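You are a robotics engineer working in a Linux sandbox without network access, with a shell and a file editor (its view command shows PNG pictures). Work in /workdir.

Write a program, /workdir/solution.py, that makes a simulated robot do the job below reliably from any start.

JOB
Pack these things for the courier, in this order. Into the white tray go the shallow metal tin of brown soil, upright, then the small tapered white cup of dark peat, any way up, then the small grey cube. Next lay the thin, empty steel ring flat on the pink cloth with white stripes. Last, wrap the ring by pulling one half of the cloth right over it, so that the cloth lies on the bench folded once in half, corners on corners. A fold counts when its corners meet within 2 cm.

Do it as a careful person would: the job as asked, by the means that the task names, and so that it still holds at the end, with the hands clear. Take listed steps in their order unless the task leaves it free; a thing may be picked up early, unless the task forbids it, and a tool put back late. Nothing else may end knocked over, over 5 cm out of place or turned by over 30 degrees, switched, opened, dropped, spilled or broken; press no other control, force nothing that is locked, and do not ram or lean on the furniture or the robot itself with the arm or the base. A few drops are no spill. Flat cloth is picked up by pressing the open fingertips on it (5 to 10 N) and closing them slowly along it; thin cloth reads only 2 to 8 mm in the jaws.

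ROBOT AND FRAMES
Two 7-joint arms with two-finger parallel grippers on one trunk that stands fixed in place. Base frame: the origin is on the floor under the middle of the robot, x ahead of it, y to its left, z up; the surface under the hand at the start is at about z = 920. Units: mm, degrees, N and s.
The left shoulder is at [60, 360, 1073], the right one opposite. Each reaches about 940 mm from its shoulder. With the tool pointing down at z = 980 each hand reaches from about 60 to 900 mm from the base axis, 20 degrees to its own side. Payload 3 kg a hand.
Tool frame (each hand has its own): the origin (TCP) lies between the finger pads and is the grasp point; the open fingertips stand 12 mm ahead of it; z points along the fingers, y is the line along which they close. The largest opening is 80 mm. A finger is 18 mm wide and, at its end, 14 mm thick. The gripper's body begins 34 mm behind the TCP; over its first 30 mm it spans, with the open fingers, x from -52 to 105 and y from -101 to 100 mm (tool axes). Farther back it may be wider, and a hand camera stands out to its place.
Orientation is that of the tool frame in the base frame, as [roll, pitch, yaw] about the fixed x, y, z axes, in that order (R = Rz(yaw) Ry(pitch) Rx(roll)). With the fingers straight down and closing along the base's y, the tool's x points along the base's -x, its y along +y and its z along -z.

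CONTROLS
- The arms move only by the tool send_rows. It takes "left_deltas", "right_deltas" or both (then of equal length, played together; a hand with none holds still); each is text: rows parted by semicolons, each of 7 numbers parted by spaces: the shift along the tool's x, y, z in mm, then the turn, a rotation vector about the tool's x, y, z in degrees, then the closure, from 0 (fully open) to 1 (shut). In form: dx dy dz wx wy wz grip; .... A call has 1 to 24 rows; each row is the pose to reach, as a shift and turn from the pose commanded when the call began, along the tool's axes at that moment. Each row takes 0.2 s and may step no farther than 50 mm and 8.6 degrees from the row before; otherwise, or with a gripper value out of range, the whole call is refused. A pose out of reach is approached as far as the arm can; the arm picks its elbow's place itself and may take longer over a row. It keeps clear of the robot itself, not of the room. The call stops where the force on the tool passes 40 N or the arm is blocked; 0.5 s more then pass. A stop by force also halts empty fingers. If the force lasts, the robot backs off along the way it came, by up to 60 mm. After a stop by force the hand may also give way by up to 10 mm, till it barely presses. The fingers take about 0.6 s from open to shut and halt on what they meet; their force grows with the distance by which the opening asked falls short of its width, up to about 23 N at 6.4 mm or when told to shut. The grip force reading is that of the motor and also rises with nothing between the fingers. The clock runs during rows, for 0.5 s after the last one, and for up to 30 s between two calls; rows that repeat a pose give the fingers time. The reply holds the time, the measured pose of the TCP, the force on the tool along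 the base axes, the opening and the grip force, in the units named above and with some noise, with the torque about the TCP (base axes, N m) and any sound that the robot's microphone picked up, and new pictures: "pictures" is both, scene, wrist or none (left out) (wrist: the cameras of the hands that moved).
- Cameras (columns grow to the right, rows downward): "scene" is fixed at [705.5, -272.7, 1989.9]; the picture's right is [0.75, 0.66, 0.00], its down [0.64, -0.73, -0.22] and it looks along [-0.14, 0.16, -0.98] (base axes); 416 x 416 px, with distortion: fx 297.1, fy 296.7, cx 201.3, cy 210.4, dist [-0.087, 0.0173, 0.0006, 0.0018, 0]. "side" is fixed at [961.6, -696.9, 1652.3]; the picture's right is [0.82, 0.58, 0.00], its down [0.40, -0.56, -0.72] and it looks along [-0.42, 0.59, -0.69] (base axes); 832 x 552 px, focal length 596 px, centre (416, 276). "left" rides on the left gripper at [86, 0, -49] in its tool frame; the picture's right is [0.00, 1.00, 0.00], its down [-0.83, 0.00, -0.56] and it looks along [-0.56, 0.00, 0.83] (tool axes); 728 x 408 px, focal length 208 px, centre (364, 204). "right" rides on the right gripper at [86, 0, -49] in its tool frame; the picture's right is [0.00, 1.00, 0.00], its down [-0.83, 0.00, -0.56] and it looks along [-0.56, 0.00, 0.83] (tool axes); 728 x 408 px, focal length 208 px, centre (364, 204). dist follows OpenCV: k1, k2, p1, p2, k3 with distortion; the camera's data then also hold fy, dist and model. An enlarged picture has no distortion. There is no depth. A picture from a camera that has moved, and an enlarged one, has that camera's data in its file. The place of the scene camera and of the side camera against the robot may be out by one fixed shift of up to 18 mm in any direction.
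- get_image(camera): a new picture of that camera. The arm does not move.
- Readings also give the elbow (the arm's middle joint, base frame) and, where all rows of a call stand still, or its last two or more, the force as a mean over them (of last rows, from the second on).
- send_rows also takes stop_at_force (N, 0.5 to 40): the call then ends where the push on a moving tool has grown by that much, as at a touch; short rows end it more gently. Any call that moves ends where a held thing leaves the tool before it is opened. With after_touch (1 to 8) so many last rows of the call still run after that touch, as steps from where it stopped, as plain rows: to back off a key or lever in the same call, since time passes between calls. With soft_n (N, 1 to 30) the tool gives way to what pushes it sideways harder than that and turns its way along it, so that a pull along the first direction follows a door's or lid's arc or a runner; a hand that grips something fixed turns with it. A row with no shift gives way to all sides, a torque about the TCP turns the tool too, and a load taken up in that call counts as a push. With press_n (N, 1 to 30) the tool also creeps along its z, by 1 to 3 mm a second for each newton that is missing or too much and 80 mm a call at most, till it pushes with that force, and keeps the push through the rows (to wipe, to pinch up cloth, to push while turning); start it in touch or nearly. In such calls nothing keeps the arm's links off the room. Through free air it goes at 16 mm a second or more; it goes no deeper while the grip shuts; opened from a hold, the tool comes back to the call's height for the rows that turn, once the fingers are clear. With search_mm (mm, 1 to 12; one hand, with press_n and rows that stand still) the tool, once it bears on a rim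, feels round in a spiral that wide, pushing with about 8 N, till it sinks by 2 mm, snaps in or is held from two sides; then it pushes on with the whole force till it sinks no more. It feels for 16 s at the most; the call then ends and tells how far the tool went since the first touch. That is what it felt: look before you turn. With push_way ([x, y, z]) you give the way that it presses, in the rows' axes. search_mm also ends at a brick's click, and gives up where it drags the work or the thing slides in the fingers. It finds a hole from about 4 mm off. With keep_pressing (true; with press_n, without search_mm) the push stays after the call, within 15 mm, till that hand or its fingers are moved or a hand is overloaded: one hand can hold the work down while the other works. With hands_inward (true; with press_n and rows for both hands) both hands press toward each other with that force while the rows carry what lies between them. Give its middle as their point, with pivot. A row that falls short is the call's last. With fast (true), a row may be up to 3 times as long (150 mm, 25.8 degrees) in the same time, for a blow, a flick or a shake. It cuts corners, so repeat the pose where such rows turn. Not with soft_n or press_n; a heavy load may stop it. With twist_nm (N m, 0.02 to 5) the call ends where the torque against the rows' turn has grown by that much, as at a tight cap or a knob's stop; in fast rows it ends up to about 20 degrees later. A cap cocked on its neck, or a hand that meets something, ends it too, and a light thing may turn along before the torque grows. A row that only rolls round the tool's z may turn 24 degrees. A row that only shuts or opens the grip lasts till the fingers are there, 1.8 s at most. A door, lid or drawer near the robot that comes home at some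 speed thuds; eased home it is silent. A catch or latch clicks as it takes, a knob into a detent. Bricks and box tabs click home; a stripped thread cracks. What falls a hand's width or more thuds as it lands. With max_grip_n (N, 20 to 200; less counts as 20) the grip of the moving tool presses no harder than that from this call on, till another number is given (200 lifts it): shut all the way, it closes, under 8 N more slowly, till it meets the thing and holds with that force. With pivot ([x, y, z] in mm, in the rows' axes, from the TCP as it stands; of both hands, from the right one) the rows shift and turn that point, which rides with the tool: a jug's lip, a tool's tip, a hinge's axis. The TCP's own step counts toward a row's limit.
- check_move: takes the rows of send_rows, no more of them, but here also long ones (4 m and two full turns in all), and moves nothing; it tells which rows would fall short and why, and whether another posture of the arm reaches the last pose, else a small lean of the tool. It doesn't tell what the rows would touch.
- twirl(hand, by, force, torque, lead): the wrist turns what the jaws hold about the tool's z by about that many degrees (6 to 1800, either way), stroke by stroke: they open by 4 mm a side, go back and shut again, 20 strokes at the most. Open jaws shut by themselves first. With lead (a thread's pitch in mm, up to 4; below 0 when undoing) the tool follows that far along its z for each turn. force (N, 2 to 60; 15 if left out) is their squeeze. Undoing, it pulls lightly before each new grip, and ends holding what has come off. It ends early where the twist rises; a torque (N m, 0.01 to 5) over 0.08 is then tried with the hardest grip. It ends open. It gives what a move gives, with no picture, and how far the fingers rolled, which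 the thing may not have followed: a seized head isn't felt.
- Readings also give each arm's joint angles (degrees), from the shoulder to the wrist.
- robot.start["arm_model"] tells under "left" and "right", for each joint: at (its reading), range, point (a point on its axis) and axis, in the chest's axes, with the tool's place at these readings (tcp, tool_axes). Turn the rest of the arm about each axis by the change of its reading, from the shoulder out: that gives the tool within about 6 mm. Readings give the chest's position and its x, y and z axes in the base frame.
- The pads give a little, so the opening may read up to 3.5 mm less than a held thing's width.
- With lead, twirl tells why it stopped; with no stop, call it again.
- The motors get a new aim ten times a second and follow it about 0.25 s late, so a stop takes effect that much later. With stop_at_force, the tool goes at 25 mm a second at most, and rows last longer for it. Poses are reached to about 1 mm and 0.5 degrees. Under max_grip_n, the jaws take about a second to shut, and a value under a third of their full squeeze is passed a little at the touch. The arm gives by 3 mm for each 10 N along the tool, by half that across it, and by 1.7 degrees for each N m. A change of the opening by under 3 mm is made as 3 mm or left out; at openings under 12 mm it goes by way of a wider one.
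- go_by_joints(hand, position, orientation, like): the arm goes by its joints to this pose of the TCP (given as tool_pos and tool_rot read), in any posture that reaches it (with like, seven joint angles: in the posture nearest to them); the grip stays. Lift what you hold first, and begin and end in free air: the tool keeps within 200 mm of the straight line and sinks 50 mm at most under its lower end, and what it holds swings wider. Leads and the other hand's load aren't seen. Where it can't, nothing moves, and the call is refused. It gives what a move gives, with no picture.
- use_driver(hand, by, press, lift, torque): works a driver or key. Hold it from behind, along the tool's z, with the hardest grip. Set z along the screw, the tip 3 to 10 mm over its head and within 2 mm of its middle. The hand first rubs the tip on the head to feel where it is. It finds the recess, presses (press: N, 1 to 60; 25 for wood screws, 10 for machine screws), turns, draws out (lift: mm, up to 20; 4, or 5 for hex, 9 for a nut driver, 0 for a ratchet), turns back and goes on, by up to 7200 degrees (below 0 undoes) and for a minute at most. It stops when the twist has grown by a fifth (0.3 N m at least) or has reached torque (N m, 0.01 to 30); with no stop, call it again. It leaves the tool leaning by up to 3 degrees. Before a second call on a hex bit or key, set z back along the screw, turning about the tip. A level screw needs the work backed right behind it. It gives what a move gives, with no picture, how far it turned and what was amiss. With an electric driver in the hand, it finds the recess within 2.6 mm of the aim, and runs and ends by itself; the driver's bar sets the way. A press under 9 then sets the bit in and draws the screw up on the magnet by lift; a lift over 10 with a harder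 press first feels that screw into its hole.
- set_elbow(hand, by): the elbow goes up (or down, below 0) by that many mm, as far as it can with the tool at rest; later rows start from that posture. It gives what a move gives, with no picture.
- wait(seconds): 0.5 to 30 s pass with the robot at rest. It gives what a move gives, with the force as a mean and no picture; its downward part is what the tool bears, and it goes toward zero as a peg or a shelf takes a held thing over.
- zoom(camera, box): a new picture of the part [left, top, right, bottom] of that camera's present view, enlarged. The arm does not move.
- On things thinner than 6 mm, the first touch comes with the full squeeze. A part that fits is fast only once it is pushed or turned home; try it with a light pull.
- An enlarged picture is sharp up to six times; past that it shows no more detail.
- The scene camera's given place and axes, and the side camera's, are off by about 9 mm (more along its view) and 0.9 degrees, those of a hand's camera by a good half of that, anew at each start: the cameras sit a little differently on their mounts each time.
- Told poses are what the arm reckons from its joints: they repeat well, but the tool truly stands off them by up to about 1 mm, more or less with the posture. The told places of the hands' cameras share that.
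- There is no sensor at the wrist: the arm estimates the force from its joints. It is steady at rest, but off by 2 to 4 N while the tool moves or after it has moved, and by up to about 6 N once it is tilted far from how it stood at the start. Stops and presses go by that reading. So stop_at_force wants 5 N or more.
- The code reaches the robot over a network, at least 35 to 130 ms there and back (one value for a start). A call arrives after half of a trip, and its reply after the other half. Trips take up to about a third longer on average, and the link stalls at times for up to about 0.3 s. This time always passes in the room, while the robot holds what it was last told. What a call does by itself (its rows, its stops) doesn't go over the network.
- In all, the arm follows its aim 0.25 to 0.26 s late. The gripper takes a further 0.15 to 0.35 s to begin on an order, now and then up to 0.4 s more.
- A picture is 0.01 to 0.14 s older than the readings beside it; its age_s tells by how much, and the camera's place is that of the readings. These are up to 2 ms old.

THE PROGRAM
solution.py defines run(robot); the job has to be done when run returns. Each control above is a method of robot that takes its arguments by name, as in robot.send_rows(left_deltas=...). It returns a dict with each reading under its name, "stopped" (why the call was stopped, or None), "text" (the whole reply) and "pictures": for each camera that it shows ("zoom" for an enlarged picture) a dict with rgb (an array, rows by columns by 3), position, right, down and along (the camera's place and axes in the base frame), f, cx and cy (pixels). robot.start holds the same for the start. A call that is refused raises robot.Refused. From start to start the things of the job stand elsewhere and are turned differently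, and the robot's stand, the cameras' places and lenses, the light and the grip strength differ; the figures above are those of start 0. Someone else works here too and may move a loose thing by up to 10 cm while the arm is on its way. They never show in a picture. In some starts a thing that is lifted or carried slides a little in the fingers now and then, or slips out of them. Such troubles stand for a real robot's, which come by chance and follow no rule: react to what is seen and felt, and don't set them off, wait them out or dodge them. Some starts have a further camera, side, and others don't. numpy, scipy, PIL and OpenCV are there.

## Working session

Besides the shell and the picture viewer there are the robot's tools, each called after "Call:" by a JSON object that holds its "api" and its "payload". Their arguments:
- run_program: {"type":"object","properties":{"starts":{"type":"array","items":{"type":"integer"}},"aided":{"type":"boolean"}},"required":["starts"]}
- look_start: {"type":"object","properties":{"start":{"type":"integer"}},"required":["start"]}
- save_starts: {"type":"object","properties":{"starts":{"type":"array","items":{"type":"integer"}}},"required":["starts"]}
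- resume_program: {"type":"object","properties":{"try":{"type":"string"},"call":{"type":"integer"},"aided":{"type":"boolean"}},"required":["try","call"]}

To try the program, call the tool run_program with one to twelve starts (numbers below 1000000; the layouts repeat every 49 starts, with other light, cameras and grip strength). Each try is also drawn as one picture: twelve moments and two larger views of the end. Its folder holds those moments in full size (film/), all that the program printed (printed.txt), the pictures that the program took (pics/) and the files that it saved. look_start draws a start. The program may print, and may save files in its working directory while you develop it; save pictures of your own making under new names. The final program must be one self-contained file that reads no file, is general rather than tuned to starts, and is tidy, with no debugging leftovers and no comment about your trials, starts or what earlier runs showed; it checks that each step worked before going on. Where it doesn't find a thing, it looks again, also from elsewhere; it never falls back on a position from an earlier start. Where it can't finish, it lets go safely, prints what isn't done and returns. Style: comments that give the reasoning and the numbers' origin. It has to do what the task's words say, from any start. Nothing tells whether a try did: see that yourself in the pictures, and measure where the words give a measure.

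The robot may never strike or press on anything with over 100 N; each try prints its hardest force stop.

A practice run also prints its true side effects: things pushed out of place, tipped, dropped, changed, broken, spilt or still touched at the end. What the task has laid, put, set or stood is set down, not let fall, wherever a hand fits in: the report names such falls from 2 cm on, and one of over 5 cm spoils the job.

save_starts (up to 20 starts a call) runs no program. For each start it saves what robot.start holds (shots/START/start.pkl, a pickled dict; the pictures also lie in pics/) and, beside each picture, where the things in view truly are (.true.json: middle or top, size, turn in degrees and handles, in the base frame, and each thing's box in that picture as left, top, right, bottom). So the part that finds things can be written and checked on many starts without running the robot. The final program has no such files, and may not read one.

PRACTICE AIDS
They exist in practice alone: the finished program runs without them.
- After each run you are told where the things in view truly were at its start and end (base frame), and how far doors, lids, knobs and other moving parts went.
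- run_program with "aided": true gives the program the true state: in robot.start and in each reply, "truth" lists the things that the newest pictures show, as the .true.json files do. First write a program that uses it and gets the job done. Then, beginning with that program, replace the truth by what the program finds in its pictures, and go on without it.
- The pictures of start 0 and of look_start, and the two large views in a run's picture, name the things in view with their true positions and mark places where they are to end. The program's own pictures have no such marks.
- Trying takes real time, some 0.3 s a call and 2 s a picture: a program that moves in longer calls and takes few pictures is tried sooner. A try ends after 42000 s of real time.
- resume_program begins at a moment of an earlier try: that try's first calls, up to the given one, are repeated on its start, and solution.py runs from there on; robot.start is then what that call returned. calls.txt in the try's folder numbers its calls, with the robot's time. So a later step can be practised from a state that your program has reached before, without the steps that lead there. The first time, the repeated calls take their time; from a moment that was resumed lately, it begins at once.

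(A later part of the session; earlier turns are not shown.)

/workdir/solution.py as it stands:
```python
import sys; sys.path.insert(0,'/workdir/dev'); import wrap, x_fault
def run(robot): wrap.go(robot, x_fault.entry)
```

```bash
cd /workdir; cp dev/final.py solution.py; cp dev/final.py data/final049.py; python -c "import ast;ast.parse(open('solution.py').read())"; python -m pyflakes solution.py 2>&1 | head; grep -n "open(\|import " solution.py; sed -n 1800,1955p solution.py
```

```text
python3.13: No module named pyflakes
13:import itertools
14:from contextlib import suppress
15:from dataclasses import dataclass, replace
17:import cv2
18:import numpy as np
19:from scipy.optimize import least_squares
20:from scipy.spatial import ConvexHull, cKDTree
21:from scipy.spatial.transform import Rotation
        """Choose the easiest fold that the two arms can make without meeting."""
        options = []
        for fold in folds(self.cloth.corners):
            ends = {hand: fold.ends(hand, self.obstacles(RING)) for hand in HANDS}
            # Of two that are alike, rather the one toward the robot.
            options.append((sum(end[0] for end in ends.values()) + 0.1 * fold.way[0], fold, ends))
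        options.sort(key=lambda option: option[0])
        for cost, fold, ends in options + options[:1]:
            self.way = fold.way
            if self.rig.can_follow({hand: [at_height(PARK[hand], 1250)] for hand in HANDS},
                                   {hand: [at_height(ends[hand][1], BENCH + 90)] for hand in HANDS},
                                   {hand: fold.arc(*ends[hand][1:], 0, 180)[::6] for hand in HANDS}):
                return

    def fold(self):
        return max(folds(self.cloth.corners), key=lambda fold: fold.way @ self.way)

    def over_corners(self):
        """Bring both hands over their corners and measure these from near by. Returns the fold."""
        for _ in range(3):
            fold = self.fold()
            self.go({hand: at_height(fold.ends(hand, self.obstacles(RING))[1], BENCH + 90) for hand in HANDS})
            views = self.look(fold.middle, *HANDS)
            self.update(views, fold.middle)
            if not self.cloth_in_place(views):
                self.find_cloth()
            elif not self.in_place(RING):
                self.bring(RING)
            else:
                for hand in HANDS:
                    edge = fold.pose(hand, fold.source[hand], 0, 0, 0, 0)[:2]
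                    fold.inset[hand] -= self.cloth.bulge(views, edge, -fold.way)
                return fold
        raise Trouble("the cloth and the ring do not lie still")

    def press(self, openings, force):
        """Press the fingertips of both hands on the cloth, for one row at each of these openings."""
        self.rig.play({hand: np.array([opened(self.rig.pose[hand], opening) for opening in openings])
                       for hand in HANDS}, press_n=force)

    def holds_cloth(self):
        return all(self.rig.width(hand) > 0.9 for hand in HANDS)  # thin cloth reads 2 mm or more

    def swing(self, fold, ends, first, last):
        self.rig.play({hand: steps([self.rig.pose[hand], *fold.arc(*ends[hand], first, last)], STEADY)
                       for hand in HANDS})

    def smooth(self, fold):
        """Let go, stroke the tabs open with the rear fingers, press their bends flat and draw the edge straight."""
        rig, wide = self.rig, fold.STROKE_OPENING
        start = {hand: rig.pose[hand].copy() for hand in HANDS}

        def move(pace, *points):
            rig.move({hand: [np.r_[pose[:2] + along * fold.way, fold.PINCH_Z + up, pose[3:5], wide]
                             for along, up in points] for hand, pose in start.items()}, pace)

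        # The rear fingertip goes from 20 mm behind the TCP onto the bend, 6 mm over the lower layer.
        move((10, 3, 12), (0, fold.RELEASE_Z - fold.PINCH_Z))
        move((14, 3, 30), (0, 6), (fold.STROKE, 6))
        self.press([wide] * 4, 7)
        # The lower layer is taut between the hands, so only the slack upper one goes along with them.
        rig.play({hand: np.linspace(pose, pose + np.r_[SIDE[hand] * fold.SPREAD * fold.left, 0, 0, 0, 0], 5)[1:]
                  for hand, pose in rig.pose.items()}, press_n=5)
        rig.move({hand: [at_height(pose, BENCH + 80)] for hand, pose in rig.pose.items()}, (20, 3, 30))

    def pull_over(self):
        """One try at the fold. Returns it with its corners as last seen, or None if a grip failed."""
        rig, fold = self.rig, self.over_corners()
        ends = {hand: fold.ends(hand, self.obstacles(RING))[1:] for hand in HANDS}
        rig.move({hand: [at_height(ends[hand][0], fold.PINCH_Z + 4)] for hand in HANDS}, STEADY)
        self.press([fold.OPENING] * 5, 7)
        self.press([*np.linspace(fold.OPENING, 0, 9)[1:], 0], 7)
        if self.holds_cloth():
            self.swing(fold, ends, 20, 90)
        if self.holds_cloth():
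            # The pinch drags the cloth along, by nearly half of the jaws' opening.
            views = self.look(fold.middle, *HANDS)
            for hand in HANDS:
                shift = self.cloth.shift(views, fold.target[hand])
                shift = -12 * fold.way if shift is None else shift
                ends[hand][1][:2] += shift
                fold.target[hand] = fold.target[hand] + shift
            self.swing(fold, ends, 100, 180)
        if self.holds_cloth():
            self.smooth(fold)
            return fold
        # Lay the cloth open again with whichever hand still has it.
        pinch, release = ends["left"]
        gone = np.clip((rig.pose["left"] - pinch)[:2] @ fold.way / norm((release - pinch)[:2]), 0, 1)
        if gone > 0.02:
            self.swing(fold, ends, np.degrees(np.arccos(1 - 2 * gone)), 20)
            rig.move({hand: [opened(at_height(ends[hand][0], fold.RELEASE_Z), 0)] for hand in HANDS}, STEADY)
        rig.move({hand: [opened(rig.pose[hand], 30), opened(at_height(rig.pose[hand], BENCH + 80), 30)]
                  for hand in HANDS}, (20, 3, 12))
        return None

    def check_fold(self, fold):
        """Measure by how much the corners on each side miss each other, and see that the ring is hidden."""
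        # The hands go back along their arc, which is known to be clear, to halfway down the sides.
        rig = self.rig
        rig.tried({hand: [fold.pose(hand, fold.target[hand], -70, BENCH + 160, *rig.pose[hand][4:])] for hand in HANDS})
        views = self.look(fold.middle + 75 * fold.way, *HANDS)
        for hand in HANDS:
            outward, target = SIDE[hand] * fold.left, fold.target[hand]
            corner = cloth_corner(views, target, outward + fold.way)
            beyond = pink_reach(views, target - 150 * fold.way - 35 * outward, -fold.way, 40)
            if corner is None or beyond is None:
                raise Trouble(f"the fold is not to be seen on the {hand}")
            # The outline shows only a top corner that sticks out. One that falls short is given away by
            # the crease: of the side's length, what isn't in the lower layer or the bend (4 mm) is on top.
            out = np.maximum([(corner - target) @ fold.way, (corner - target) @ outward], 0)
            over = self.cloth.sides.mean() - 4 - 2 * (150 + beyond)
            miss = max(norm(out), abs(over))
            if miss > FOLD_MISS:
                raise Trouble(f"the cloth's corners on the {hand} miss each other by {miss:.0f} mm")
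        if spot(RING, views, self.things[RING].xy, 125, []).score > FOUND:
            raise Trouble("the ring is not covered")

    def wrap_ring(self):
        for _ in range(4):
            if fold := self.pull_over():
                return self.check_fold(fold)
            print("Trying again: a hand lost the cloth.")
            self.find_cloth()
        raise Trouble("the fingers would not hold the cloth")

    def let_go(self):
        """Set down whatever is still held, open the jaws and raise the hands."""
        rig = self.rig
        for hand in HANDS:
            if rig.pose[hand][5] == 0:
                short = rig.lower(hand, at_height(rig.pose[hand], BENCH + 18))
                if short > 3 and not rig.reading["stopped"]:
                    print(f"The {hand} hand can't set down what it holds, and keeps hold of it.")
                    continue
                rig.jaws(hand, min(rig.width(hand) + 20, 80))
            if rig.pose[hand][2] < BENCH + 150:
                rig.play({hand: steps([rig.pose[hand], at_height(rig.pose[hand], BENCH + 170)], STEADY)})


def run(robot):
    job = Job(robot)
    todo = [("finding the things", job.survey),
            ("the tin into the tray", lambda: job.pack(TIN)),
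            ("the cup into the tray", lambda: job.pack(CUP)),
            ("the cube into the tray", lambda: job.pack(CUBE)),
            ("the ring onto the cloth", job.lay_ring),
            ("the fold over the ring", job.wrap_ring),
            ("the last look at the tray", job.check_tray)]
    try:
        while todo:
            todo[0][1]()
            print(f"Done: {todo.pop(0)[0]}.")
    except Exception as trouble:  # whatever went wrong, the hands still have to let go
        print(f"Not done: {'; '.join(name for name, _ in todo)}. Reason: {trouble}.")
    job.let_go()
```

Call:
{"api": "run_program", "payload": {"starts": [898,899,900,901,902,903,904,905,906,907,908,909]}}

```text
start 898: the program ran to its end; ended at 182 s after 119 calls; force stops 0; side effects: none; picture: runs/049_start898/film.png
truly, at the start (base frame, mm): wet soil tin middle [704.0, 205.0, 934.0], turned 40.0 degrees; sample tray middle [715.0, 12.0, 935.0], turned -47.0 degrees; peat crucible middle [579.0, 120.0, 940.0], turned 12.0 degrees; test mortar cube middle [705.0, 374.0, 945.0], turned -64.0 degrees; specimen ring middle [677.0, -226.0, 930.0], turned -21.0 degrees; dish cloth middle [452.0, -129.0, 921.0], its own corners [[455.0, 93.0, 921.0], [239.0, -119.0, 921.0], [448.0, -340.0, 921.0], [664.0, -127.0, 921.0]], 100% lying open; island right side top [566.0, -141.0, 920.0], turned -135.0 degrees; rubber stamp middle [750.0, -424.0, 959.0], turned -45.0 degrees; red clay sample bag middle [920.0, -170.0, 929.0]; rubber bung middle [872.0, -37.0, 934.0], turned -135.0 degrees; index card middle [820.0, -552.0, 921.0], turned -45.0 degrees
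truly, at the end (base frame, mm): wet soil tin middle [689.0, -9.0, 938.0], turned 35.0 degrees; sample tray middle [715.0, 12.0, 935.0], turned -47.0 degrees; peat crucible middle [720.0, 49.0, 944.0], turned 86.0 degrees; test mortar cube middle [763.0, -7.0, 949.0], turned -34.0 degrees; specimen ring middle [430.0, -96.0, 931.0], turned -22.0 degrees; dish cloth middle [458.0, -119.0, 924.0], its own corners [[470.0, 89.0, 921.0], [248.0, -117.0, 921.0], [494.0, -259.0, 921.0], [663.0, -141.0, 921.0]], 83% lying open; island right side top [566.0, -141.0, 920.0], turned -135.0 degrees
truly, parts that move: core cabinet left drawer slides from 0 (shut) to 360 (open) mm: 0 at the start, 0 to 0 on the way, 0 at the end; core cabinet right drawer slides from 0 (shut) to 360 (open) mm: 0 at the start, 0 to 0 on the way, 0 at the end
Done: finding the things.
Trying again: a move was cut short (stopped in row 5 (left hand): the held thing left the tool; the commanded pose is now the measured one).
Done: the tin into the tray.
Done: the cup into the tray.
Done: the cube into the tray.
Done: the ring onto the cloth.
Trying again: a hand lost the cloth.
Not done: the fold over the ring; the last look at the tray. Reason: the cloth no longer lies open and flat.

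start 899: the program ran to its end; ended at 140 s after 106 calls; force stops 0; side effects: none; picture: runs/049_start899/film.png
truly, at the start (base frame, mm): wet soil tin middle [333.0, 207.0, 934.0], turned 46.0 degrees; sample tray middle [570.0, 180.0, 935.0], turned -90.0 degrees; peat crucible middle [420.0, 98.0, 940.0], turned -136.0 degrees; test mortar cube middle [320.0, 101.0, 945.0], turned -54.0 degrees; specimen ring middle [816.0, -229.0, 930.0], turned 143.0 degrees; dish cloth middle [511.0, -121.0, 921.0], its own corners [[355.0, 38.0, 921.0], [353.0, -265.0, 921.0], [657.0, -273.0, 921.0], [659.0, 29.0, 921.0]], 100% lying open; island right side top [600.0, -50.0, 920.0], turned -90.0 degrees; rubber bung middle [730.0, 240.0, 934.0], turned -90.0 degrees; rubber stamp middle [930.0, -120.0, 959.0], turned 0.0 degrees; red clay sample bag middle [870.0, 180.0, 929.0]
truly, at the end (base frame, mm): wet soil tin middle [549.0, 169.0, 938.0], turned 94.0 degrees; sample tray middle [570.0, 180.0, 935.0], turned -90.0 degrees; peat crucible middle [610.0, 153.0, 944.0], turned -107.0 degrees; test mortar cube middle [581.0, 227.0, 949.0], turned -99.0 degrees; specimen ring middle [542.0, -118.0, 931.0], turned 142.0 degrees; dish cloth middle [572.0, -121.0, 925.0], its own corners [[649.0, 32.0, 929.0], [643.0, -265.0, 924.0], [643.0, -271.0, 921.0], [646.0, 30.0, 921.0]], 51% lying open; island right side top [600.0, -50.0, 920.0], turned -90.0 degrees; rubber bung middle [730.0, 240.0, 934.0], turned -90.0 degrees; red clay sample bag middle [870.0, 180.0, 929.0]
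truly, parts that move: core cabinet left drawer slides from 0 (shut) to 360 (open) mm: 0 at the start, 0 to 0 on the way, 0 at the end; core cabinet right drawer slides from 0 (shut) to 360 (open) mm: 0 at the start, 0 to 0 on the way, 0 at the end
Done: finding the things.
Trying again: a move was cut short (stopped in row 10 (left hand): the held thing left the tool; the commanded pose is now the measured one).
Done: the tin into the tray.
Done: the cup into the tray.
Done: the cube into the tray.
Done: the ring onto the cloth.
Done: the fold over the ring.
Done: the last look at the tray.

start 900: the program ran to its end; ended at 169 s after 117 calls; force stops 0; side effects: none; picture: runs/049_start900/film.png
truly, at the start (base frame, mm): wet soil tin middle [388.0, 261.0, 934.0], turned -53.0 degrees; sample tray middle [622.0, 230.0, 935.0], turned -90.0 degrees; peat crucible middle [468.0, 139.0, 940.0], turned -48.0 degrees; test mortar cube middle [373.0, 395.0, 945.0], turned -107.0 degrees; specimen ring middle [810.0, -176.0, 930.0], turned -23.0 degrees; dish cloth middle [561.0, -71.0, 921.0], its own corners [[405.0, 87.0, 921.0], [403.0, -215.0, 921.0], [707.0, -224.0, 921.0], [709.0, 79.0, 921.0]], 100% lying open; island right side top [650.0, 0.0, 920.0], turned -90.0 degrees; rubber bung middle [782.0, 290.0, 934.0], turned -90.0 degrees
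truly, at the end (base frame, mm): wet soil tin middle [584.0, 216.0, 938.0], turned -23.0 degrees; sample tray middle [622.0, 230.0, 935.0], turned -90.0 degrees; peat crucible middle [653.0, 206.0, 944.0], turned -34.0 degrees; test mortar cube middle [633.0, 281.0, 949.0], turned -178.0 degrees; specimen ring middle [525.0, -67.0, 931.0], turned -21.0 degrees; dish cloth middle [491.0, -71.0, 925.0], its own corners [[417.0, 85.0, 921.0], [417.0, -217.0, 921.0], [416.0, -216.0, 929.0], [423.0, 82.0, 924.0]], 51% lying open; island right side top [650.0, 0.0, 920.0], turned -90.0 degrees; rubber bung middle [782.0, 290.0, 934.0], turned -90.0 degrees; red clay sample bag middle [920.0, 230.0, 929.0]
truly, parts that move: core cabinet left drawer slides from 0 (shut) to 360 (open) mm: 0 at the start, 0 to 0 on the way, 0 at the end; core cabinet right drawer slides from 0 (shut) to 360 (open) mm: 0 at the start, 0 to 0 on the way, 0 at the end
Done: finding the things.
Done: the tin into the tray.
Done: the cup into the tray.
Done: the cube into the tray.
Done: the ring onto the cloth.
Done: the fold over the ring.
Done: the last look at the tray.

start 901: the program ran to its end; ended at 172 s after 127 calls; force stops 0; side effects: none; picture: runs/049_start901/film.png
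truly, at the start (base frame, mm): wet soil tin middle [387.0, 118.0, 934.0], turned 15.0 degrees; sample tray middle [636.0, 105.0, 935.0], turned -168.0 degrees; peat crucible middle [471.0, 96.0, 940.0], turned 59.0 degrees; test mortar cube middle [488.0, 240.0, 945.0], turned -90.0 degrees; specimen ring middle [850.0, -138.0, 930.0], turned 71.0 degrees; dish cloth middle [561.0, -171.0, 921.0], its own corners [[405.0, -13.0, 921.0], [403.0, -315.0, 921.0], [707.0, -324.0, 921.0], [709.0, -21.0, 921.0]], 100% lying open; island right side top [650.0, -100.0, 920.0], turned -90.0 degrees; rubber bung middle [790.0, 190.0, 934.0], turned -90.0 degrees
truly, at the end (base frame, mm): wet soil tin middle [630.0, 67.0, 938.0], turned -45.0 degrees; sample tray middle [636.0, 105.0, 935.0], turned -168.0 degrees; peat crucible middle [604.0, 132.0, 944.0], turned 45.0 degrees; test mortar cube middle [685.0, 128.0, 949.0], turned 6.0 degrees; specimen ring middle [526.0, -167.0, 931.0], turned 71.0 degrees; dish cloth middle [491.0, -170.0, 925.0], its own corners [[419.0, -12.0, 921.0], [415.0, -315.0, 921.0], [416.0, -317.0, 929.0], [422.0, -20.0, 924.0]], 51% lying open; island right side top [650.0, -100.0, 920.0], turned -90.0 degrees; rubber bung middle [790.0, 190.0, 934.0], turned -90.0 degrees; red clay sample bag middle [920.0, 130.0, 929.0]
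truly, parts that move: core cabinet left drawer slides from 0 (shut) to 360 (open) mm: 0 at the start, 0 to 0 on the way, 0 at the end; core cabinet right drawer slides from 0 (shut) to 360 (open) mm: 0 at the start, 0 to 0 on the way, 0 at the end
Done: finding the things.
Done: the tin into the tray.
Done: the cup into the tray.
Trying again: a move was cut short (stopped in row 9 (left hand): the held thing left the tool; the commanded pose is now the measured one).
Done: the cube into the tray.
Done: the ring onto the cloth.
Done: the fold over the ring.
Done: the last look at the tray.

start 902: the program ran to its end; ended at 165 s after 122 calls; force stops 0; side effects: none; picture: runs/049_start902/film.png
truly, at the start (base frame, mm): wet soil tin middle [488.0, 199.0, 934.0], turned -92.0 degrees; sample tray middle [631.0, 180.0, 935.0], turned -90.0 degrees; peat crucible middle [399.0, 93.0, 940.0], turned 32.0 degrees; test mortar cube middle [390.0, 209.0, 945.0], turned -73.0 degrees; specimen ring middle [872.0, -90.0, 930.0], turned -153.0 degrees; dish cloth middle [561.0, -121.0, 921.0], its own corners [[405.0, 37.0, 921.0], [403.0, -265.0, 921.0], [707.0, -274.0, 921.0], [709.0, 29.0, 921.0]], 100% lying open; island right side top [650.0, -50.0, 920.0], turned -90.0 degrees; rubber bung middle [791.0, 240.0, 934.0], turned -90.0 degrees; rubber stamp middle [980.0, -120.0, 959.0], turned 0.0 degrees
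truly, at the end (base frame, mm): wet soil tin middle [595.0, 176.0, 938.0], turned -92.0 degrees; sample tray middle [631.0, 180.0, 935.0], turned -90.0 degrees; peat crucible middle [662.0, 153.0, 944.0], turned 62.0 degrees; test mortar cube middle [651.0, 221.0, 949.0], turned -27.0 degrees; specimen ring middle [525.0, -118.0, 931.0], turned -162.0 degrees; dish cloth middle [491.0, -119.0, 925.0], its own corners [[419.0, 38.0, 921.0], [416.0, -265.0, 921.0], [410.0, -261.0, 928.0], [428.0, 35.0, 925.0]], 51% lying open; island right side top [650.0, -50.0, 920.0], turned -90.0 degrees; rubber bung middle [791.0, 240.0, 934.0], turned -90.0 degrees; red clay sample bag middle [920.0, 180.0, 929.0]
truly, parts that move: core cabinet left drawer slides from 0 (shut) to 360 (open) mm: 0 at the start, 0 to 0 on the way, 0 at the end; core cabinet right drawer slides from 0 (shut) to 360 (open) mm: 0 at the start, 0 to 0 on the way, 0 at the end
Done: finding the things.
Done: the tin into the tray.
Done: the cup into the tray.
Done: the cube into the tray.
Trying again: a move was cut short (stopped in row 6 (right hand): the held thing left the tool; the commanded pose is now the measured one).
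Done: the ring onto the cloth.
Done: the fold over the ring.
Done: the last look at the tray.

start 903: the program ran to its end; ended at 153 s after 105 calls; force stops 0; side effects: none; picture: runs/049_start903/film.png
truly, at the start (base frame, mm): wet soil tin middle [377.0, 262.0, 934.0], turned -156.0 degrees; sample tray middle [539.0, 69.0, 935.0], turned 75.0 degrees; peat crucible middle [370.0, 46.0, 940.0], turned 150.0 degrees; test mortar cube middle [367.0, 371.0, 945.0], turned -29.0 degrees; specimen ring middle [844.0, -150.0, 930.0], turned -63.0 degrees; dish cloth middle [561.0, -221.0, 921.0], its own corners [[405.0, -63.0, 921.0], [403.0, -365.0, 921.0], [707.0, -374.0, 921.0], [709.0, -71.0, 921.0]], 100% lying open; island right side top [650.0, -150.0, 920.0], turned -90.0 degrees; rubber bung middle [766.0, 140.0, 934.0], turned -90.0 degrees; rubber stamp middle [980.0, -220.0, 959.0], turned 0.0 degrees
truly, at the end (base frame, mm): wet soil tin middle [568.0, 51.0, 938.0], turned 158.0 degrees; sample tray middle [539.0, 69.0, 935.0], turned 75.0 degrees; peat crucible middle [500.0, 52.0, 944.0], turned -165.0 degrees; test mortar cube middle [537.0, 120.0, 949.0], turned -104.0 degrees; specimen ring middle [524.0, -217.0, 931.0], turned -63.0 degrees; dish cloth middle [491.0, -218.0, 925.0], its own corners [[419.0, -61.0, 921.0], [414.0, -363.0, 921.0], [411.0, -362.0, 927.0], [426.0, -64.0, 924.0]], 51% lying open; island right side top [650.0, -150.0, 920.0], turned -90.0 degrees; rubber bung middle [766.0, 140.0, 934.0], turned -90.0 degrees; red clay sample bag middle [920.0, 80.0, 929.0]
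truly, parts that move: core cabinet left drawer slides from 0 (shut) to 360 (open) mm: 0 at the start, 0 to 0 on the way, 0 at the end; core cabinet right drawer slides from 0 (shut) to 360 (open) mm: 0 at the start, 0 to 0 on the way, 0 at the end
Done: finding the things.
Done: the tin into the tray.
Done: the cup into the tray.
Done: the cube into the tray.
Done: the ring onto the cloth.
Done: the fold over the ring.
Done: the last look at the tray.

start 904: the program ran to its end; ended at 159 s after 121 calls; force stops 0; side effects: none; picture: runs/049_start904/film.png
truly, at the start (base frame, mm): wet soil tin middle [387.0, 197.0, 934.0], turned -127.0 degrees; sample tray middle [591.0, 180.0, 935.0], turned -90.0 degrees; peat crucible middle [410.0, 94.0, 940.0], turned -58.0 degrees; test mortar cube middle [448.0, 290.0, 945.0], turned -90.0 degrees; specimen ring middle [785.0, -259.0, 930.0], turned -121.0 degrees; dish cloth middle [561.0, -121.0, 921.0], its own corners [[405.0, 37.0, 921.0], [403.0, -265.0, 921.0], [707.0, -274.0, 921.0], [709.0, 29.0, 921.0]], 100% lying open; island right side top [650.0, -50.0, 920.0], turned -90.0 degrees; rubber bung middle [751.0, 240.0, 934.0], turned -90.0 degrees
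truly, at the end (base frame, mm): wet soil tin middle [556.0, 167.0, 938.0], turned -52.0 degrees; sample tray middle [591.0, 180.0, 935.0], turned -90.0 degrees; peat crucible middle [621.0, 152.0, 944.0], turned -28.0 degrees; test mortar cube middle [603.0, 229.0, 949.0], turned -90.0 degrees; specimen ring middle [524.0, -117.0, 931.0], turned -106.0 degrees; dish cloth middle [490.0, -119.0, 925.0], its own corners [[418.0, 39.0, 921.0], [414.0, -264.0, 921.0], [413.0, -264.0, 927.0], [423.0, 33.0, 924.0]], 51% lying open; island right side top [650.0, -50.0, 920.0], turned -90.0 degrees; rubber bung middle [751.0, 240.0, 934.0], turned -90.0 degrees; red clay sample bag middle [920.0, 180.0, 929.0]
truly, parts that move: core cabinet left drawer slides from 0 (shut) to 360 (open) mm: 0 at the start, 0 to 0 on the way, 0 at the end; core cabinet right drawer slides from 0 (shut) to 360 (open) mm: 0 at the start, 0 to 0 on the way, 0 at the end
Done: finding the things.
Done: the tin into the tray.
Done: the cup into the tray.
Done: the cube into the tray.
Trying again: a move was cut short (stopped in row 6 (right hand): the held thing left the tool; the commanded pose is now the measured one).
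Done: the ring onto the cloth.
Done: the fold over the ring.
Done: the last look at the tray.

start 905: the program ran to its end; ended at 181 s after 123 calls; force stops 1, the hardest at 40 N; side effects: none; picture: runs/049_start905/film.png
truly, at the start (base frame, mm): wet soil tin middle [418.0, 194.0, 934.0], turned -175.0 degrees; sample tray middle [612.0, 180.0, 935.0], turned -90.0 degrees; peat crucible middle [413.0, 81.0, 940.0], turned -48.0 degrees; test mortar cube middle [385.0, 302.0, 945.0], turned -71.0 degrees; specimen ring middle [875.0, -11.0, 930.0], turned -142.0 degrees; dish cloth middle [561.0, -121.0, 921.0], its own corners [[405.0, 37.0, 921.0], [403.0, -265.0, 921.0], [707.0, -274.0, 921.0], [709.0, 29.0, 921.0]], 100% lying open; island right side top [650.0, -50.0, 920.0], turned -90.0 degrees; rubber bung middle [772.0, 240.0, 934.0], turned -90.0 degrees
truly, at the end (base frame, mm): wet soil tin middle [580.0, 175.0, 938.0], turned -130.0 degrees; sample tray middle [612.0, 180.0, 935.0], turned -90.0 degrees; peat crucible middle [644.0, 155.0, 944.0], turned -16.0 degrees; test mortar cube middle [634.0, 228.0, 949.0], turned -12.0 degrees; specimen ring middle [523.0, -117.0, 931.0], turned -137.0 degrees; dish cloth middle [491.0, -121.0, 925.0], its own corners [[418.0, 37.0, 921.0], [416.0, -266.0, 921.0], [416.0, -269.0, 929.0], [420.0, 29.0, 924.0]], 51% lying open; island right side top [650.0, -50.0, 920.0], turned -90.0 degrees; rubber bung middle [772.0, 240.0, 934.0], turned -90.0 degrees; red clay sample bag middle [920.0, 180.0, 929.0]
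truly, parts that move: core cabinet left drawer slides from 0 (shut) to 360 (open) mm: 0 at the start, 0 to 0 on the way, 0 at the end; core cabinet right drawer slides from 0 (shut) to 360 (open) mm: 0 at the start, 0 to 0 on the way, 0 at the end
Done: finding the things.
Trying again: a move was cut short (stopped in row 4 (left hand): the force on the tool passed its limit at 40 N (the readings are from after the stop); the commanded pose is now the measured one).
Done: the tin into the tray.
Done: the cup into the tray.
Done: the cube into the tray.
Done: the ring onto the cloth.
Done: the fold over the ring.
Done: the last look at the tray.

start 906: the program ran to its end; ended at 147 s after 105 calls; force stops 0; side effects: none; picture: runs/049_start906/film.png
truly, at the start (base frame, mm): wet soil tin middle [432.0, 154.0, 934.0], turned 10.0 degrees; sample tray middle [682.0, 141.0, 935.0], turned -168.0 degrees; peat crucible middle [516.0, 31.0, 940.0], turned -90.0 degrees; test mortar cube middle [519.0, 240.0, 945.0], turned -90.0 degrees; specimen ring middle [850.0, -196.0, 930.0], turned 24.0 degrees; dish cloth middle [611.0, -171.0, 921.0], its own corners [[455.0, -12.0, 921.0], [453.0, -315.0, 921.0], [757.0, -323.0, 921.0], [759.0, -21.0, 921.0]], 100% lying open; island right side top [700.0, -100.0, 920.0], turned -90.0 degrees; rubber bung middle [821.0, 190.0, 934.0], turned -90.0 degrees; red clay sample bag middle [970.0, 130.0, 929.0]
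truly, at the end (base frame, mm): wet soil tin middle [677.0, 104.0, 938.0], turned -50.0 degrees; sample tray middle [682.0, 141.0, 935.0], turned -168.0 degrees; peat crucible middle [649.0, 166.0, 944.0], turned -104.0 degrees; test mortar cube middle [727.0, 163.0, 949.0], turned -164.0 degrees; specimen ring middle [574.0, -169.0, 931.0], turned 23.0 degrees; dish cloth middle [541.0, -170.0, 925.0], its own corners [[466.0, -14.0, 921.0], [466.0, -317.0, 921.0], [461.0, -310.0, 929.0], [477.0, -15.0, 924.0]], 51% lying open; island right side top [700.0, -100.0, 920.0], turned -90.0 degrees; rubber bung middle [821.0, 190.0, 934.0], turned -90.0 degrees; red clay sample bag middle [970.0, 130.0, 929.0]
truly, parts that move: core cabinet left drawer slides from 0 (shut) to 360 (open) mm: 0 at the start, 0 to 0 on the way, 0 at the end; core cabinet right drawer slides from 0 (shut) to 360 (open) mm: 0 at the start, 0 to 0 on the way, 0 at the end
Done: finding the things.
Done: the tin into the tray.
Done: the cup into the tray.
Done: the cube into the tray.
Done: the ring onto the cloth.
Done: the fold over the ring.
Done: the last look at the tray.

start 907: the program ran to its end; ended at 166 s after 123 calls; force stops 0; side effects: none; picture: runs/049_start907/film.png
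truly, at the start (base frame, mm): wet soil tin middle [340.0, 225.0, 934.0], turned 126.0 degrees; sample tray middle [564.0, 196.0, 935.0], turned 3.0 degrees; peat crucible middle [316.0, -4.0, 940.0], turned 4.0 degrees; test mortar cube middle [426.0, 290.0, 945.0], turned -90.0 degrees; specimen ring middle [719.0, -196.0, 930.0], turned -134.0 degrees; dish cloth middle [511.0, -121.0, 921.0], its own corners [[355.0, 37.0, 921.0], [353.0, -265.0, 921.0], [657.0, -274.0, 921.0], [659.0, 29.0, 921.0]], 100% lying open; island right side top [600.0, -50.0, 920.0], turned -90.0 degrees; rubber bung middle [729.0, 240.0, 934.0], turned -90.0 degrees; red clay sample bag middle [870.0, 180.0, 929.0]
truly, at the end (base frame, mm): wet soil tin middle [552.0, 160.0, 938.0], turned -19.0 degrees; sample tray middle [564.0, 196.0, 935.0], turned 3.0 degrees; peat crucible middle [536.0, 227.0, 944.0], turned -10.0 degrees; test mortar cube middle [610.0, 213.0, 949.0], turned 4.0 degrees; specimen ring middle [542.0, -117.0, 931.0], turned -136.0 degrees; dish cloth middle [573.0, -121.0, 925.0], its own corners [[651.0, 31.0, 930.0], [644.0, -264.0, 923.0], [643.0, -272.0, 921.0], [648.0, 29.0, 921.0]], 51% lying open; island right side top [600.0, -50.0, 920.0], turned -90.0 degrees; rubber bung middle [729.0, 240.0, 934.0], turned -90.0 degrees; red clay sample bag middle [870.0, 180.0, 929.0]
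truly, parts that move: core cabinet left drawer slides from 0 (shut) to 360 (open) mm: 0 at the start, 0 to 0 on the way, 0 at the end; core cabinet right drawer slides from 0 (shut) to 360 (open) mm: 0 at the start, 0 to 0 on the way, 0 at the end
Done: finding the things.
Trying again: a move was cut short (stopped in row 9 (left hand): the held thing left the tool; the commanded pose is now the measured one).
Done: the tin into the tray.
Done: the cup into the tray.
Done: the cube into the tray.
Done: the ring onto the cloth.
Done: the fold over the ring.
Done: the last look at the tray.

start 908: the program ran to its end; ended at 141 s after 105 calls; force stops 0; side effects: none; picture: runs/049_start908/film.png
truly, at the start (base frame, mm): wet soil tin middle [488.0, 199.0, 934.0], turned -39.0 degrees; sample tray middle [687.0, 208.0, 935.0], turned 110.0 degrees; peat crucible middle [480.0, 108.0, 940.0], turned -120.0 degrees; test mortar cube middle [536.0, 290.0, 945.0], turned -90.0 degrees; specimen ring middle [838.0, -244.0, 930.0], turned -107.0 degrees; dish cloth middle [611.0, -121.0, 921.0], its own corners [[455.0, 37.0, 921.0], [453.0, -265.0, 921.0], [757.0, -274.0, 921.0], [759.0, 29.0, 921.0]], 100% lying open; island right side top [700.0, -50.0, 920.0], turned -90.0 degrees; rubber bung middle [838.0, 240.0, 934.0], turned -90.0 degrees
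truly, at the end (base frame, mm): wet soil tin middle [659.0, 185.0, 938.0], turned -114.0 degrees; sample tray middle [687.0, 208.0, 935.0], turned 110.0 degrees; peat crucible middle [723.0, 195.0, 944.0], turned -90.0 degrees; test mortar cube middle [681.0, 259.0, 949.0], turned -75.0 degrees; specimen ring middle [575.0, -118.0, 931.0], turned -108.0 degrees; dish cloth middle [541.0, -120.0, 925.0], its own corners [[467.0, 36.0, 921.0], [467.0, -266.0, 921.0], [466.0, -266.0, 928.0], [474.0, 32.0, 924.0]], 51% lying open; island right side top [700.0, -50.0, 920.0], turned -90.0 degrees; rubber bung middle [838.0, 240.0, 934.0], turned -90.0 degrees; red clay sample bag middle [970.0, 180.0, 929.0]
truly, parts that move: core cabinet right drawer slides from 0 (shut) to 360 (open) mm: 0 at the start, 0 to 0 on the way, 0 at the end; core cabinet left drawer slides from 0 (shut) to 360 (open) mm: 0 at the start, 0 to 0 on the way, 0 at the end
Done: finding the things.
Done: the tin into the tray.
Done: the cup into the tray.
Done: the cube into the tray.
Done: the ring onto the cloth.
Done: the fold over the ring.
Done: the last look at the tray.

start 909: the program ran to its end; ended at 150 s after 106 calls; force stops 0; side effects: none; picture: runs/049_start909/film.png
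truly, at the start (base frame, mm): wet soil tin middle [442.0, 91.0, 934.0], turned -74.0 degrees; sample tray middle [580.0, 63.0, 935.0], turned -90.0 degrees; peat crucible middle [365.0, -13.0, 940.0], turned 75.0 degrees; test mortar cube middle [375.0, 398.0, 945.0], turned 72.0 degrees; specimen ring middle [726.0, 0.0, 930.0], turned -89.0 degrees; dish cloth middle [561.0, -221.0, 921.0], its own corners [[405.0, -63.0, 921.0], [403.0, -365.0, 921.0], [707.0, -374.0, 921.0], [709.0, -71.0, 921.0]], 100% lying open; island right side top [650.0, -150.0, 920.0], turned -90.0 degrees; rubber bung middle [740.0, 123.0, 934.0], turned -90.0 degrees
truly, at the end (base frame, mm): wet soil tin middle [546.0, 57.0, 938.0], turned -75.0 degrees; sample tray middle [580.0, 63.0, 935.0], turned -90.0 degrees; peat crucible middle [613.0, 36.0, 944.0], turned 31.0 degrees; test mortar cube middle [602.0, 110.0, 949.0], turned -3.0 degrees; specimen ring middle [524.0, -216.0, 931.0], turned -90.0 degrees; dish cloth middle [491.0, -219.0, 925.0], its own corners [[420.0, -61.0, 921.0], [415.0, -363.0, 921.0], [411.0, -362.0, 931.0], [427.0, -65.0, 924.0]], 51% lying open; island right side top [650.0, -150.0, 920.0], turned -90.0 degrees; rubber bung middle [740.0, 123.0, 934.0], turned -90.0 degrees; red clay sample bag middle [920.0, 80.0, 929.0]
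truly, parts that move: core cabinet left drawer slides from 0 (shut) to 360 (open) mm: 0 at the start, 0 to 0 on the way, 0 at the end; core cabinet right drawer slides from 0 (shut) to 360 (open) mm: 0 at the start, 0 to 0 on the way, 0 at the end
Done: finding the things.
Done: the tin into the tray.
Done: the cup into the tray.
Done: the cube into the tray.
Done: the ring onto the cloth.
Done: the fold over the ring.
Done: the last look at the tray.
```

View /workdir/runs/049_start898/film.png

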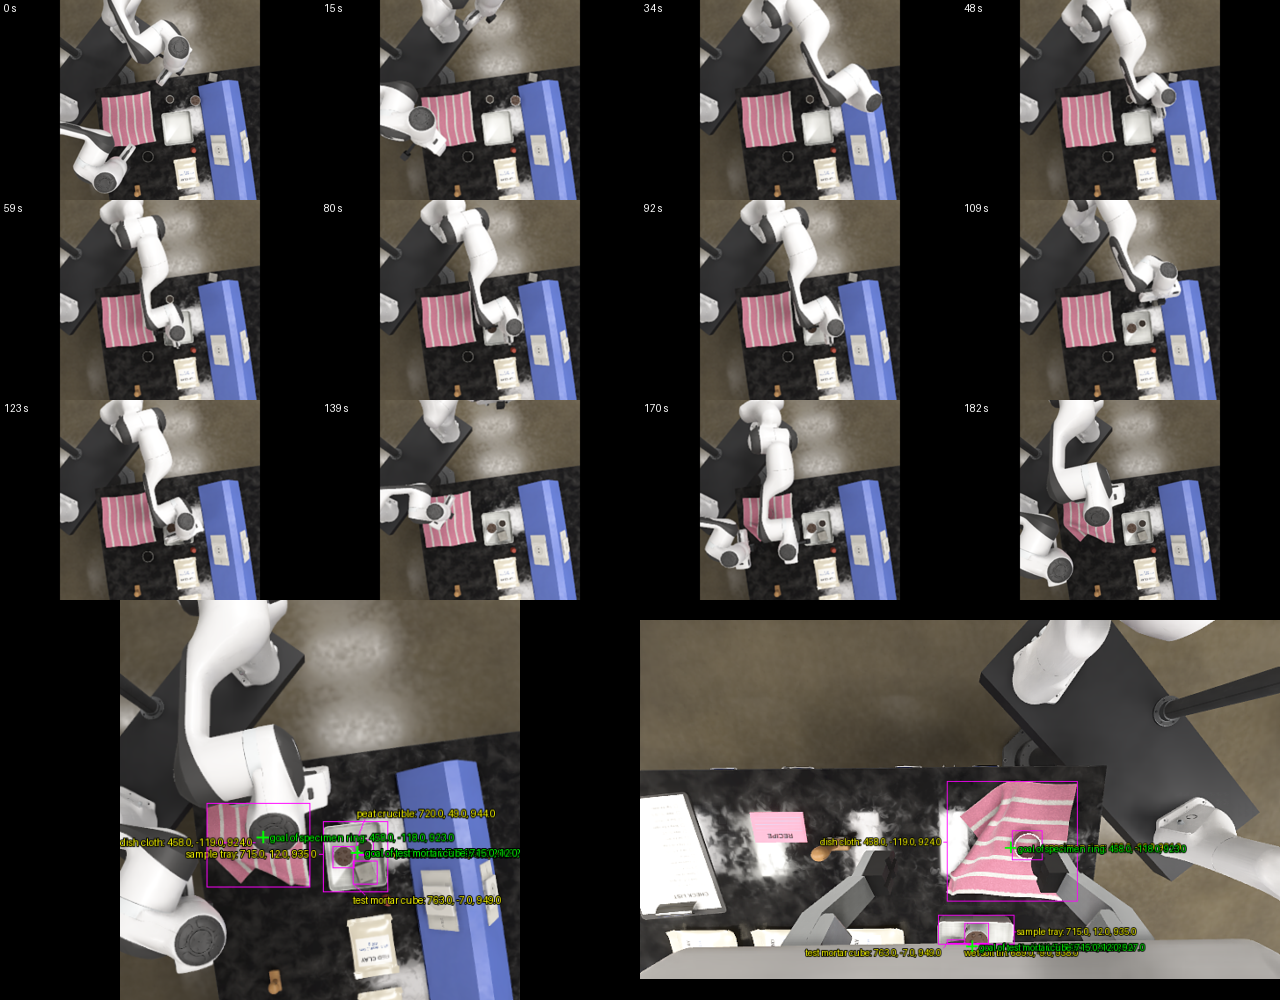

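```bash
cd /workdir; ls runs/049_start898 runs/049_start898/pics | tr '\n' ' '; echo; tail -32 runs/049_start898/calls.txt | cut -c1-260; echo; sed -n 8,40p runs/049_start905/calls.txt | cut -c1-260
```

```text
runs/049_start898: calls.txt film film.png pics printed.txt solution.py  runs/049_start898/pics: 000_left.json 000_left.png 000_right.json 000_right.png 000_scene.json 000_scene.png 000_side.json 000_side.png 001_zoom.json 001_zoom.png 003_left.json 003_left.png 004_right.json 004_right.png 005_zoom.json 005_zoom.png 008_left.json 008_left.png 009_right.json 009_right.png 010_zoom.json 010_zoom.png 015_left.json 015_left.png 016_zoom.json 016_zoom.png 029_left.json 029_left.png 030_zoom.json 030_zoom.png 035_left.json 035_left.png 036_zoom.json 036_zoom.png 044_left.json 044_left.png 045_zoom.json 045_zoom.png 050_left.json 050_left.png 051_zoom.json 051_zoom.png 056_left.json 056_left.png 057_zoom.json 057_zoom.png 065_left.json 065_left.png 066_zoom.json 066_zoom.png 071_left.json 071_left.png 072_zoom.json 072_zoom.png 077_left.json 077_left.png 078_zoom.json 078_zoom.png 080_left.json 080_left.png 089_left.json 089_left.png 090_zoom.json 090_zoom.png 095_left.json 095_left.png 096_zoom.json 096_zoom.png 102_right.json 102_right.png 103_zoom.json 103_zoom.png 110_right.json 110_right.png 112_zoom.json 112_zoom.png 116_right.json 116_right.png 117_zoom.json 117_zoom.png 121_left.json 121_left.png 122_right.json 122_right.png 123_zoom.json 123_zoom.png 136_left.json 136_left.png 137_right.json 137_right.png 138_zoom.json 138_zoom.png 142_left.json 142_left.png 143_right.json 143_right.png 144_zoom.json 144_zoom.png 
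88 135.3 s check_move
89 138.7 s send_rows
90 138.9 s get_image
91 139.1 s zoom
92 142.1 s send_rows
93 143.5 s send_rows
94 145.1 s send_rows
95 145.2 s get_image
96 145.4 s zoom
97 145.7 s check_move
98 150.1 s send_rows
99 150.3 s get_image
100 150.5 s get_image
101 150.6 s zoom
102 154.6 s send_rows
103 156.3 s send_rows
104 160.2 s send_rows
105 161.3 s wait
106 163.8 s send_rows
107 165.8 s send_rows
108 166.9 s send_rows
109 170.4 s send_rows
110 173.4 s send_rows
111 176.1 s send_rows
112 176.2 s get_image
113 176.4 s get_image
114 176.5 s zoom
115 178.8 s send_rows
116 181.1 s send_rows
117 181.2 s get_image
118 181.4 s get_image
119 181.6 s zoom

8 6.9 s get_image
9 7.0 s zoom
10 14.4 s check_move
11 17.2 s send_rows
12 17.5 s check_move
13 17.6 s get_image
14 17.7 s zoom
15 22.3 s send_rows
16 23.8 s send_rows
17 25.0 s send_rows
18 26.4 s send_rows
19 27.6 s send_rows
20 28.9 s send_rows
21 29.7 s send_rows
22 29.8 s check_move
23 32.9 s send_rows
24 33.0 s get_image
25 33.1 s zoom
26 37.6 s check_move
27 40.4 s send_rows
28 40.6 s check_move
29 40.7 s get_image
30 40.8 s zoom
31 44.9 s send_rows
32 46.4 s send_rows
33 48.1 s send_rows
34 48.7 s check_move
35 51.5 s send_rows
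36 51.5 s get_image
37 51.6 s zoom
38 55.8 s send_rows
39 57.0 s send_rows
40 58.7 s send_rows
```

```bash
cd /workdir; python - <<'E'
from PIL import Image
d='runs/049_start898/pics/'
ims=[Image.open(d+n).convert('RGB') for n in ['121_left.png','122_right.png','136_left.png','137_right.png']]
W=Image.new('RGB',(1456,816))
for i,im in enumerate(ims): W.paste(im,(728*(i%2),408*(i//2)))
W.save('view/a898.png')
E
cat data/wrapper_solution.py; echo ----; cat dev/wrap.py; echo ----; cat dev/x_fault.py
```

```text
import sys; sys.path.insert(0,'/workdir/dev'); import wrap
def run(robot): wrap.go(robot)
----
"""Dev wrapper: runs the concatenated parts, logs to log.txt and records the replies."""
import contextlib, pickle, time, traceback, numpy as np, gzip
def source():
    return ''.join(open('/workdir/dev/'+f).read() for f in('a_base.py','b_see.py','c_arm.py','d_plan.py','e_job.py'))
def fmt(x):
    if isinstance(x,(float,np.floating)): return '%.2f'%x
    return str(x)
def log(*a): print(*map(fmt,a),flush=True)
class Rec:
    def __init__(s,robot,replay=None):
        s.old=pickle.load(open(replay[0],'rb'))[:replay[1]+1] if replay else []
        s.robot=robot; s.start=s.old[0][2] if replay else robot.start; s.Refused=robot.Refused; s.calls=[('start',{},dict(s.start))]; s.truth={}; s.t(s.start)
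    def t(s,r):
        for t in r.get('truth',[]):
            if 'centre' not in t: continue
            o=s.truth.get(t['name']); c=np.array(t.get('own_corners',t['centre'])).ravel()
            if o is None or abs(o-c).max()>2.5:
                if o is not None or t['name'] in('wet soil tin','peat crucible','test mortar cube','specimen ring','sample tray','dish cloth'):
                    log('      TRUTH',t['name'],c,*(['yaw %s tilt %s'%(t.get('yaw'),t.get('tilt'))] if 'yaw' in t else []))
                s.truth[t['name']]=c
    def __getattr__(s,name):
        def call(**k):
            if len(s.calls)<len(s.old):
                assert s.old[len(s.calls)][0]==name,(len(s.calls),name,s.old[len(s.calls)][0]); r=s.old[len(s.calls)][2]
            else:
                if len(s.calls)==len(s.old): log('=== LIVE')
                r=getattr(s.robot,name)(**k)
            s.calls.append((name,k,dict(r))); n=len(s.calls)-1
            if name=='send_rows':
                extra=[l for l in r['text'].split('\n') if not l.startswith(('left_','right_','chest','clock')) and 'allow a turn' not in l]
                H=[h for h in('left','right') if h+'_deltas' in k]
                log('    #%d t%.1f'%(n,r['clock']),'rows',k[H[0]+'_deltas'].count(';')+1,*['%s %s F%s w%.1f g%.0f'%(h[0],np.array(r[h+'_tool_pos']),np.array(r[h+'_force']).round(0),r[h+'_grip_width'],r[h+'_grasp_force']) for h in H],(r['stopped'] or '')[:70],*[e for e in extra if e!=r['stopped']])
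            elif name=='check_move': log('    #%d check'%n,r['text'])
            s.t(r)
            return r
        return call
def go(robot,entry='run',replay=None):
    np.set_printoptions(precision=1,suppress=True,linewidth=220)
    with open('log.txt','w') as f, contextlib.redirect_stdout(f):
        src=open('/workdir/dev/frozen.txt').read(); G={'log':log,'__name__':'__main__','VARIANT':int(__import__('os').getcwd().split('start')[-1].split('/')[0])%2 if 'start' in __import__('os').getcwd() else 0}; log('VARIANT',G['VARIANT']); exec(compile(src,'sol','exec'),G); open('sol.txt','w').write(src)
        rec=Rec(robot,replay); t=time.time(); end='ok'
        try: (G[entry] if isinstance(entry,str) else lambda r:entry(r,G))(rec)
        except Exception as e: traceback.print_exc(file=f); end=repr(e)
        log('wall',time.time()-t,'cpu',time.process_time())
        pickle.dump(rec.calls,open('calls.pkl','wb'))
    print(end,*[l for l in open('log.txt') if l.startswith(('Trying','Not done','Done'))])
if __name__=='__main__': compile(source(),'x','exec'); open('/workdir/dev/frozen.txt','w').write(source()); print('frozen')
----
"""Whole job with one injected fault (faults.json: start -> fault), to try the recovery paths."""
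import os, json, numpy as np
def entry(robot,G):
    globals().update({k:v for k,v in G.items() if not k.startswith('__')})
    s=os.getcwd().split('start')[-1]; fault=json.load(open('/workdir/dev/faults.json')).get(s,['none']); log('FAULT',fault); state={'on':True}
    put,swing,press=Job.put,Job.swing,Job.press
    def bad_put(job,hand,kind,grip):
        rig=job.rig
        if state['on'] and kind.name==fault[1]:
            state['on']=False
            tray=job.things[TRAY]; P,N=tray.outline(); P=P+tray.xy; q=abs((P-tray.xy)@spin(tray.yaw))
            ok=np.all([t.beside(P)>60 for k,t in job.things.items() if k not in(TRAY,kind)],0)&(job.fixed[2].gap(np.c_[P,np.full(len(P),925)])>70)&(q.min(1)<45)
            i=np.where(ok,norm(P-grip[:2]),1e9).argmin()
            pose=opened(np.r_[P[i]+fault[2]*heading(N[i])+grip[:2]-job.things[kind].xy,grip[2]+CARRY,grip[3:]],0)
            rig.move({hand:route(hand,rig.pose[hand],pose,job.obstacles(kind),0,rig.load[hand],job.ground)},STEADY)
            rig.jaws(hand,80); robot.wait(seconds=0.5); job.rise(hand,kind); rig.jaws(hand,0)
            raise Trouble('injected drop')
        put(job,hand,kind,grip)
    def bad_swing(job,fold,ends,first,last):
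        if state['on'] and first<=fault[2]<=last:
            state['on']=False
            if fault[2]>first: swing(job,fold,ends,first,fault[2])
            job.rig.play({h:opened(job.rig.pose[h],20)[None] for h in fault[1]}); job.rig.play({h:opened(job.rig.pose[h],0)[None] for h in fault[1]})
            first=fault[2]
        swing(job,fold,ends,first,last)
    if fault[0]=='drop' and fault[-1]=='full': Job.put=bad_put
    elif fault[0]=='drop':
        Job.put=bad_put; pack=Job.pack; Job.lay_ring=Job.wrap_ring=Job.check_tray=lambda j:None
        order=['tin','cup','cube']; Job.pack=lambda j,k: pack(j,k) if order.index(k.name)<=order.index(fault[1]) else None
    def roll_put(job,hand,kind,grip):
        if not(state['on'] and kind is CUBE): return put(job,hand,kind,grip)
        state['on']=False; job.unload(hand,CUBE,best_set_down(hand,job.things[CUBE],grip,np.r_[job.cloth.middle,CLOTH_TOP][None],job.obstacles(CUBE),[])[1]); yaw=None
        for _ in range(fault[2]):
            job.search(CUBE); job.approach(CUBE,[]); c=job.things[CUBE]
            yaw=c.yaw if yaw is None else c.yaw+90*round((yaw-c.yaw)/90)
            hand2,_,g,e=best_righting(replace(c,yaw=yaw),job.cloth.middle,job.obstacles(CUBE)); yaw+=e[3]-g[3]
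            job.go({hand2:at_height(g,1015)}); job.take(hand2,CUBE,g); job.unload(hand2,CUBE,e)
        job.search(CUBE); log('INJECTED'); job.turn_cube_back(); raise Lost('injected roll')
    if fault[0]=='roll':
        Job.put=roll_put; Job.lay_ring=Job.wrap_ring=Job.check_tray=lambda j:None
    if fault[0]=='cloth':
        Job.swing=bad_swing; Job.pack=Job.check_tray=lambda *a:None
    run(robot)
```

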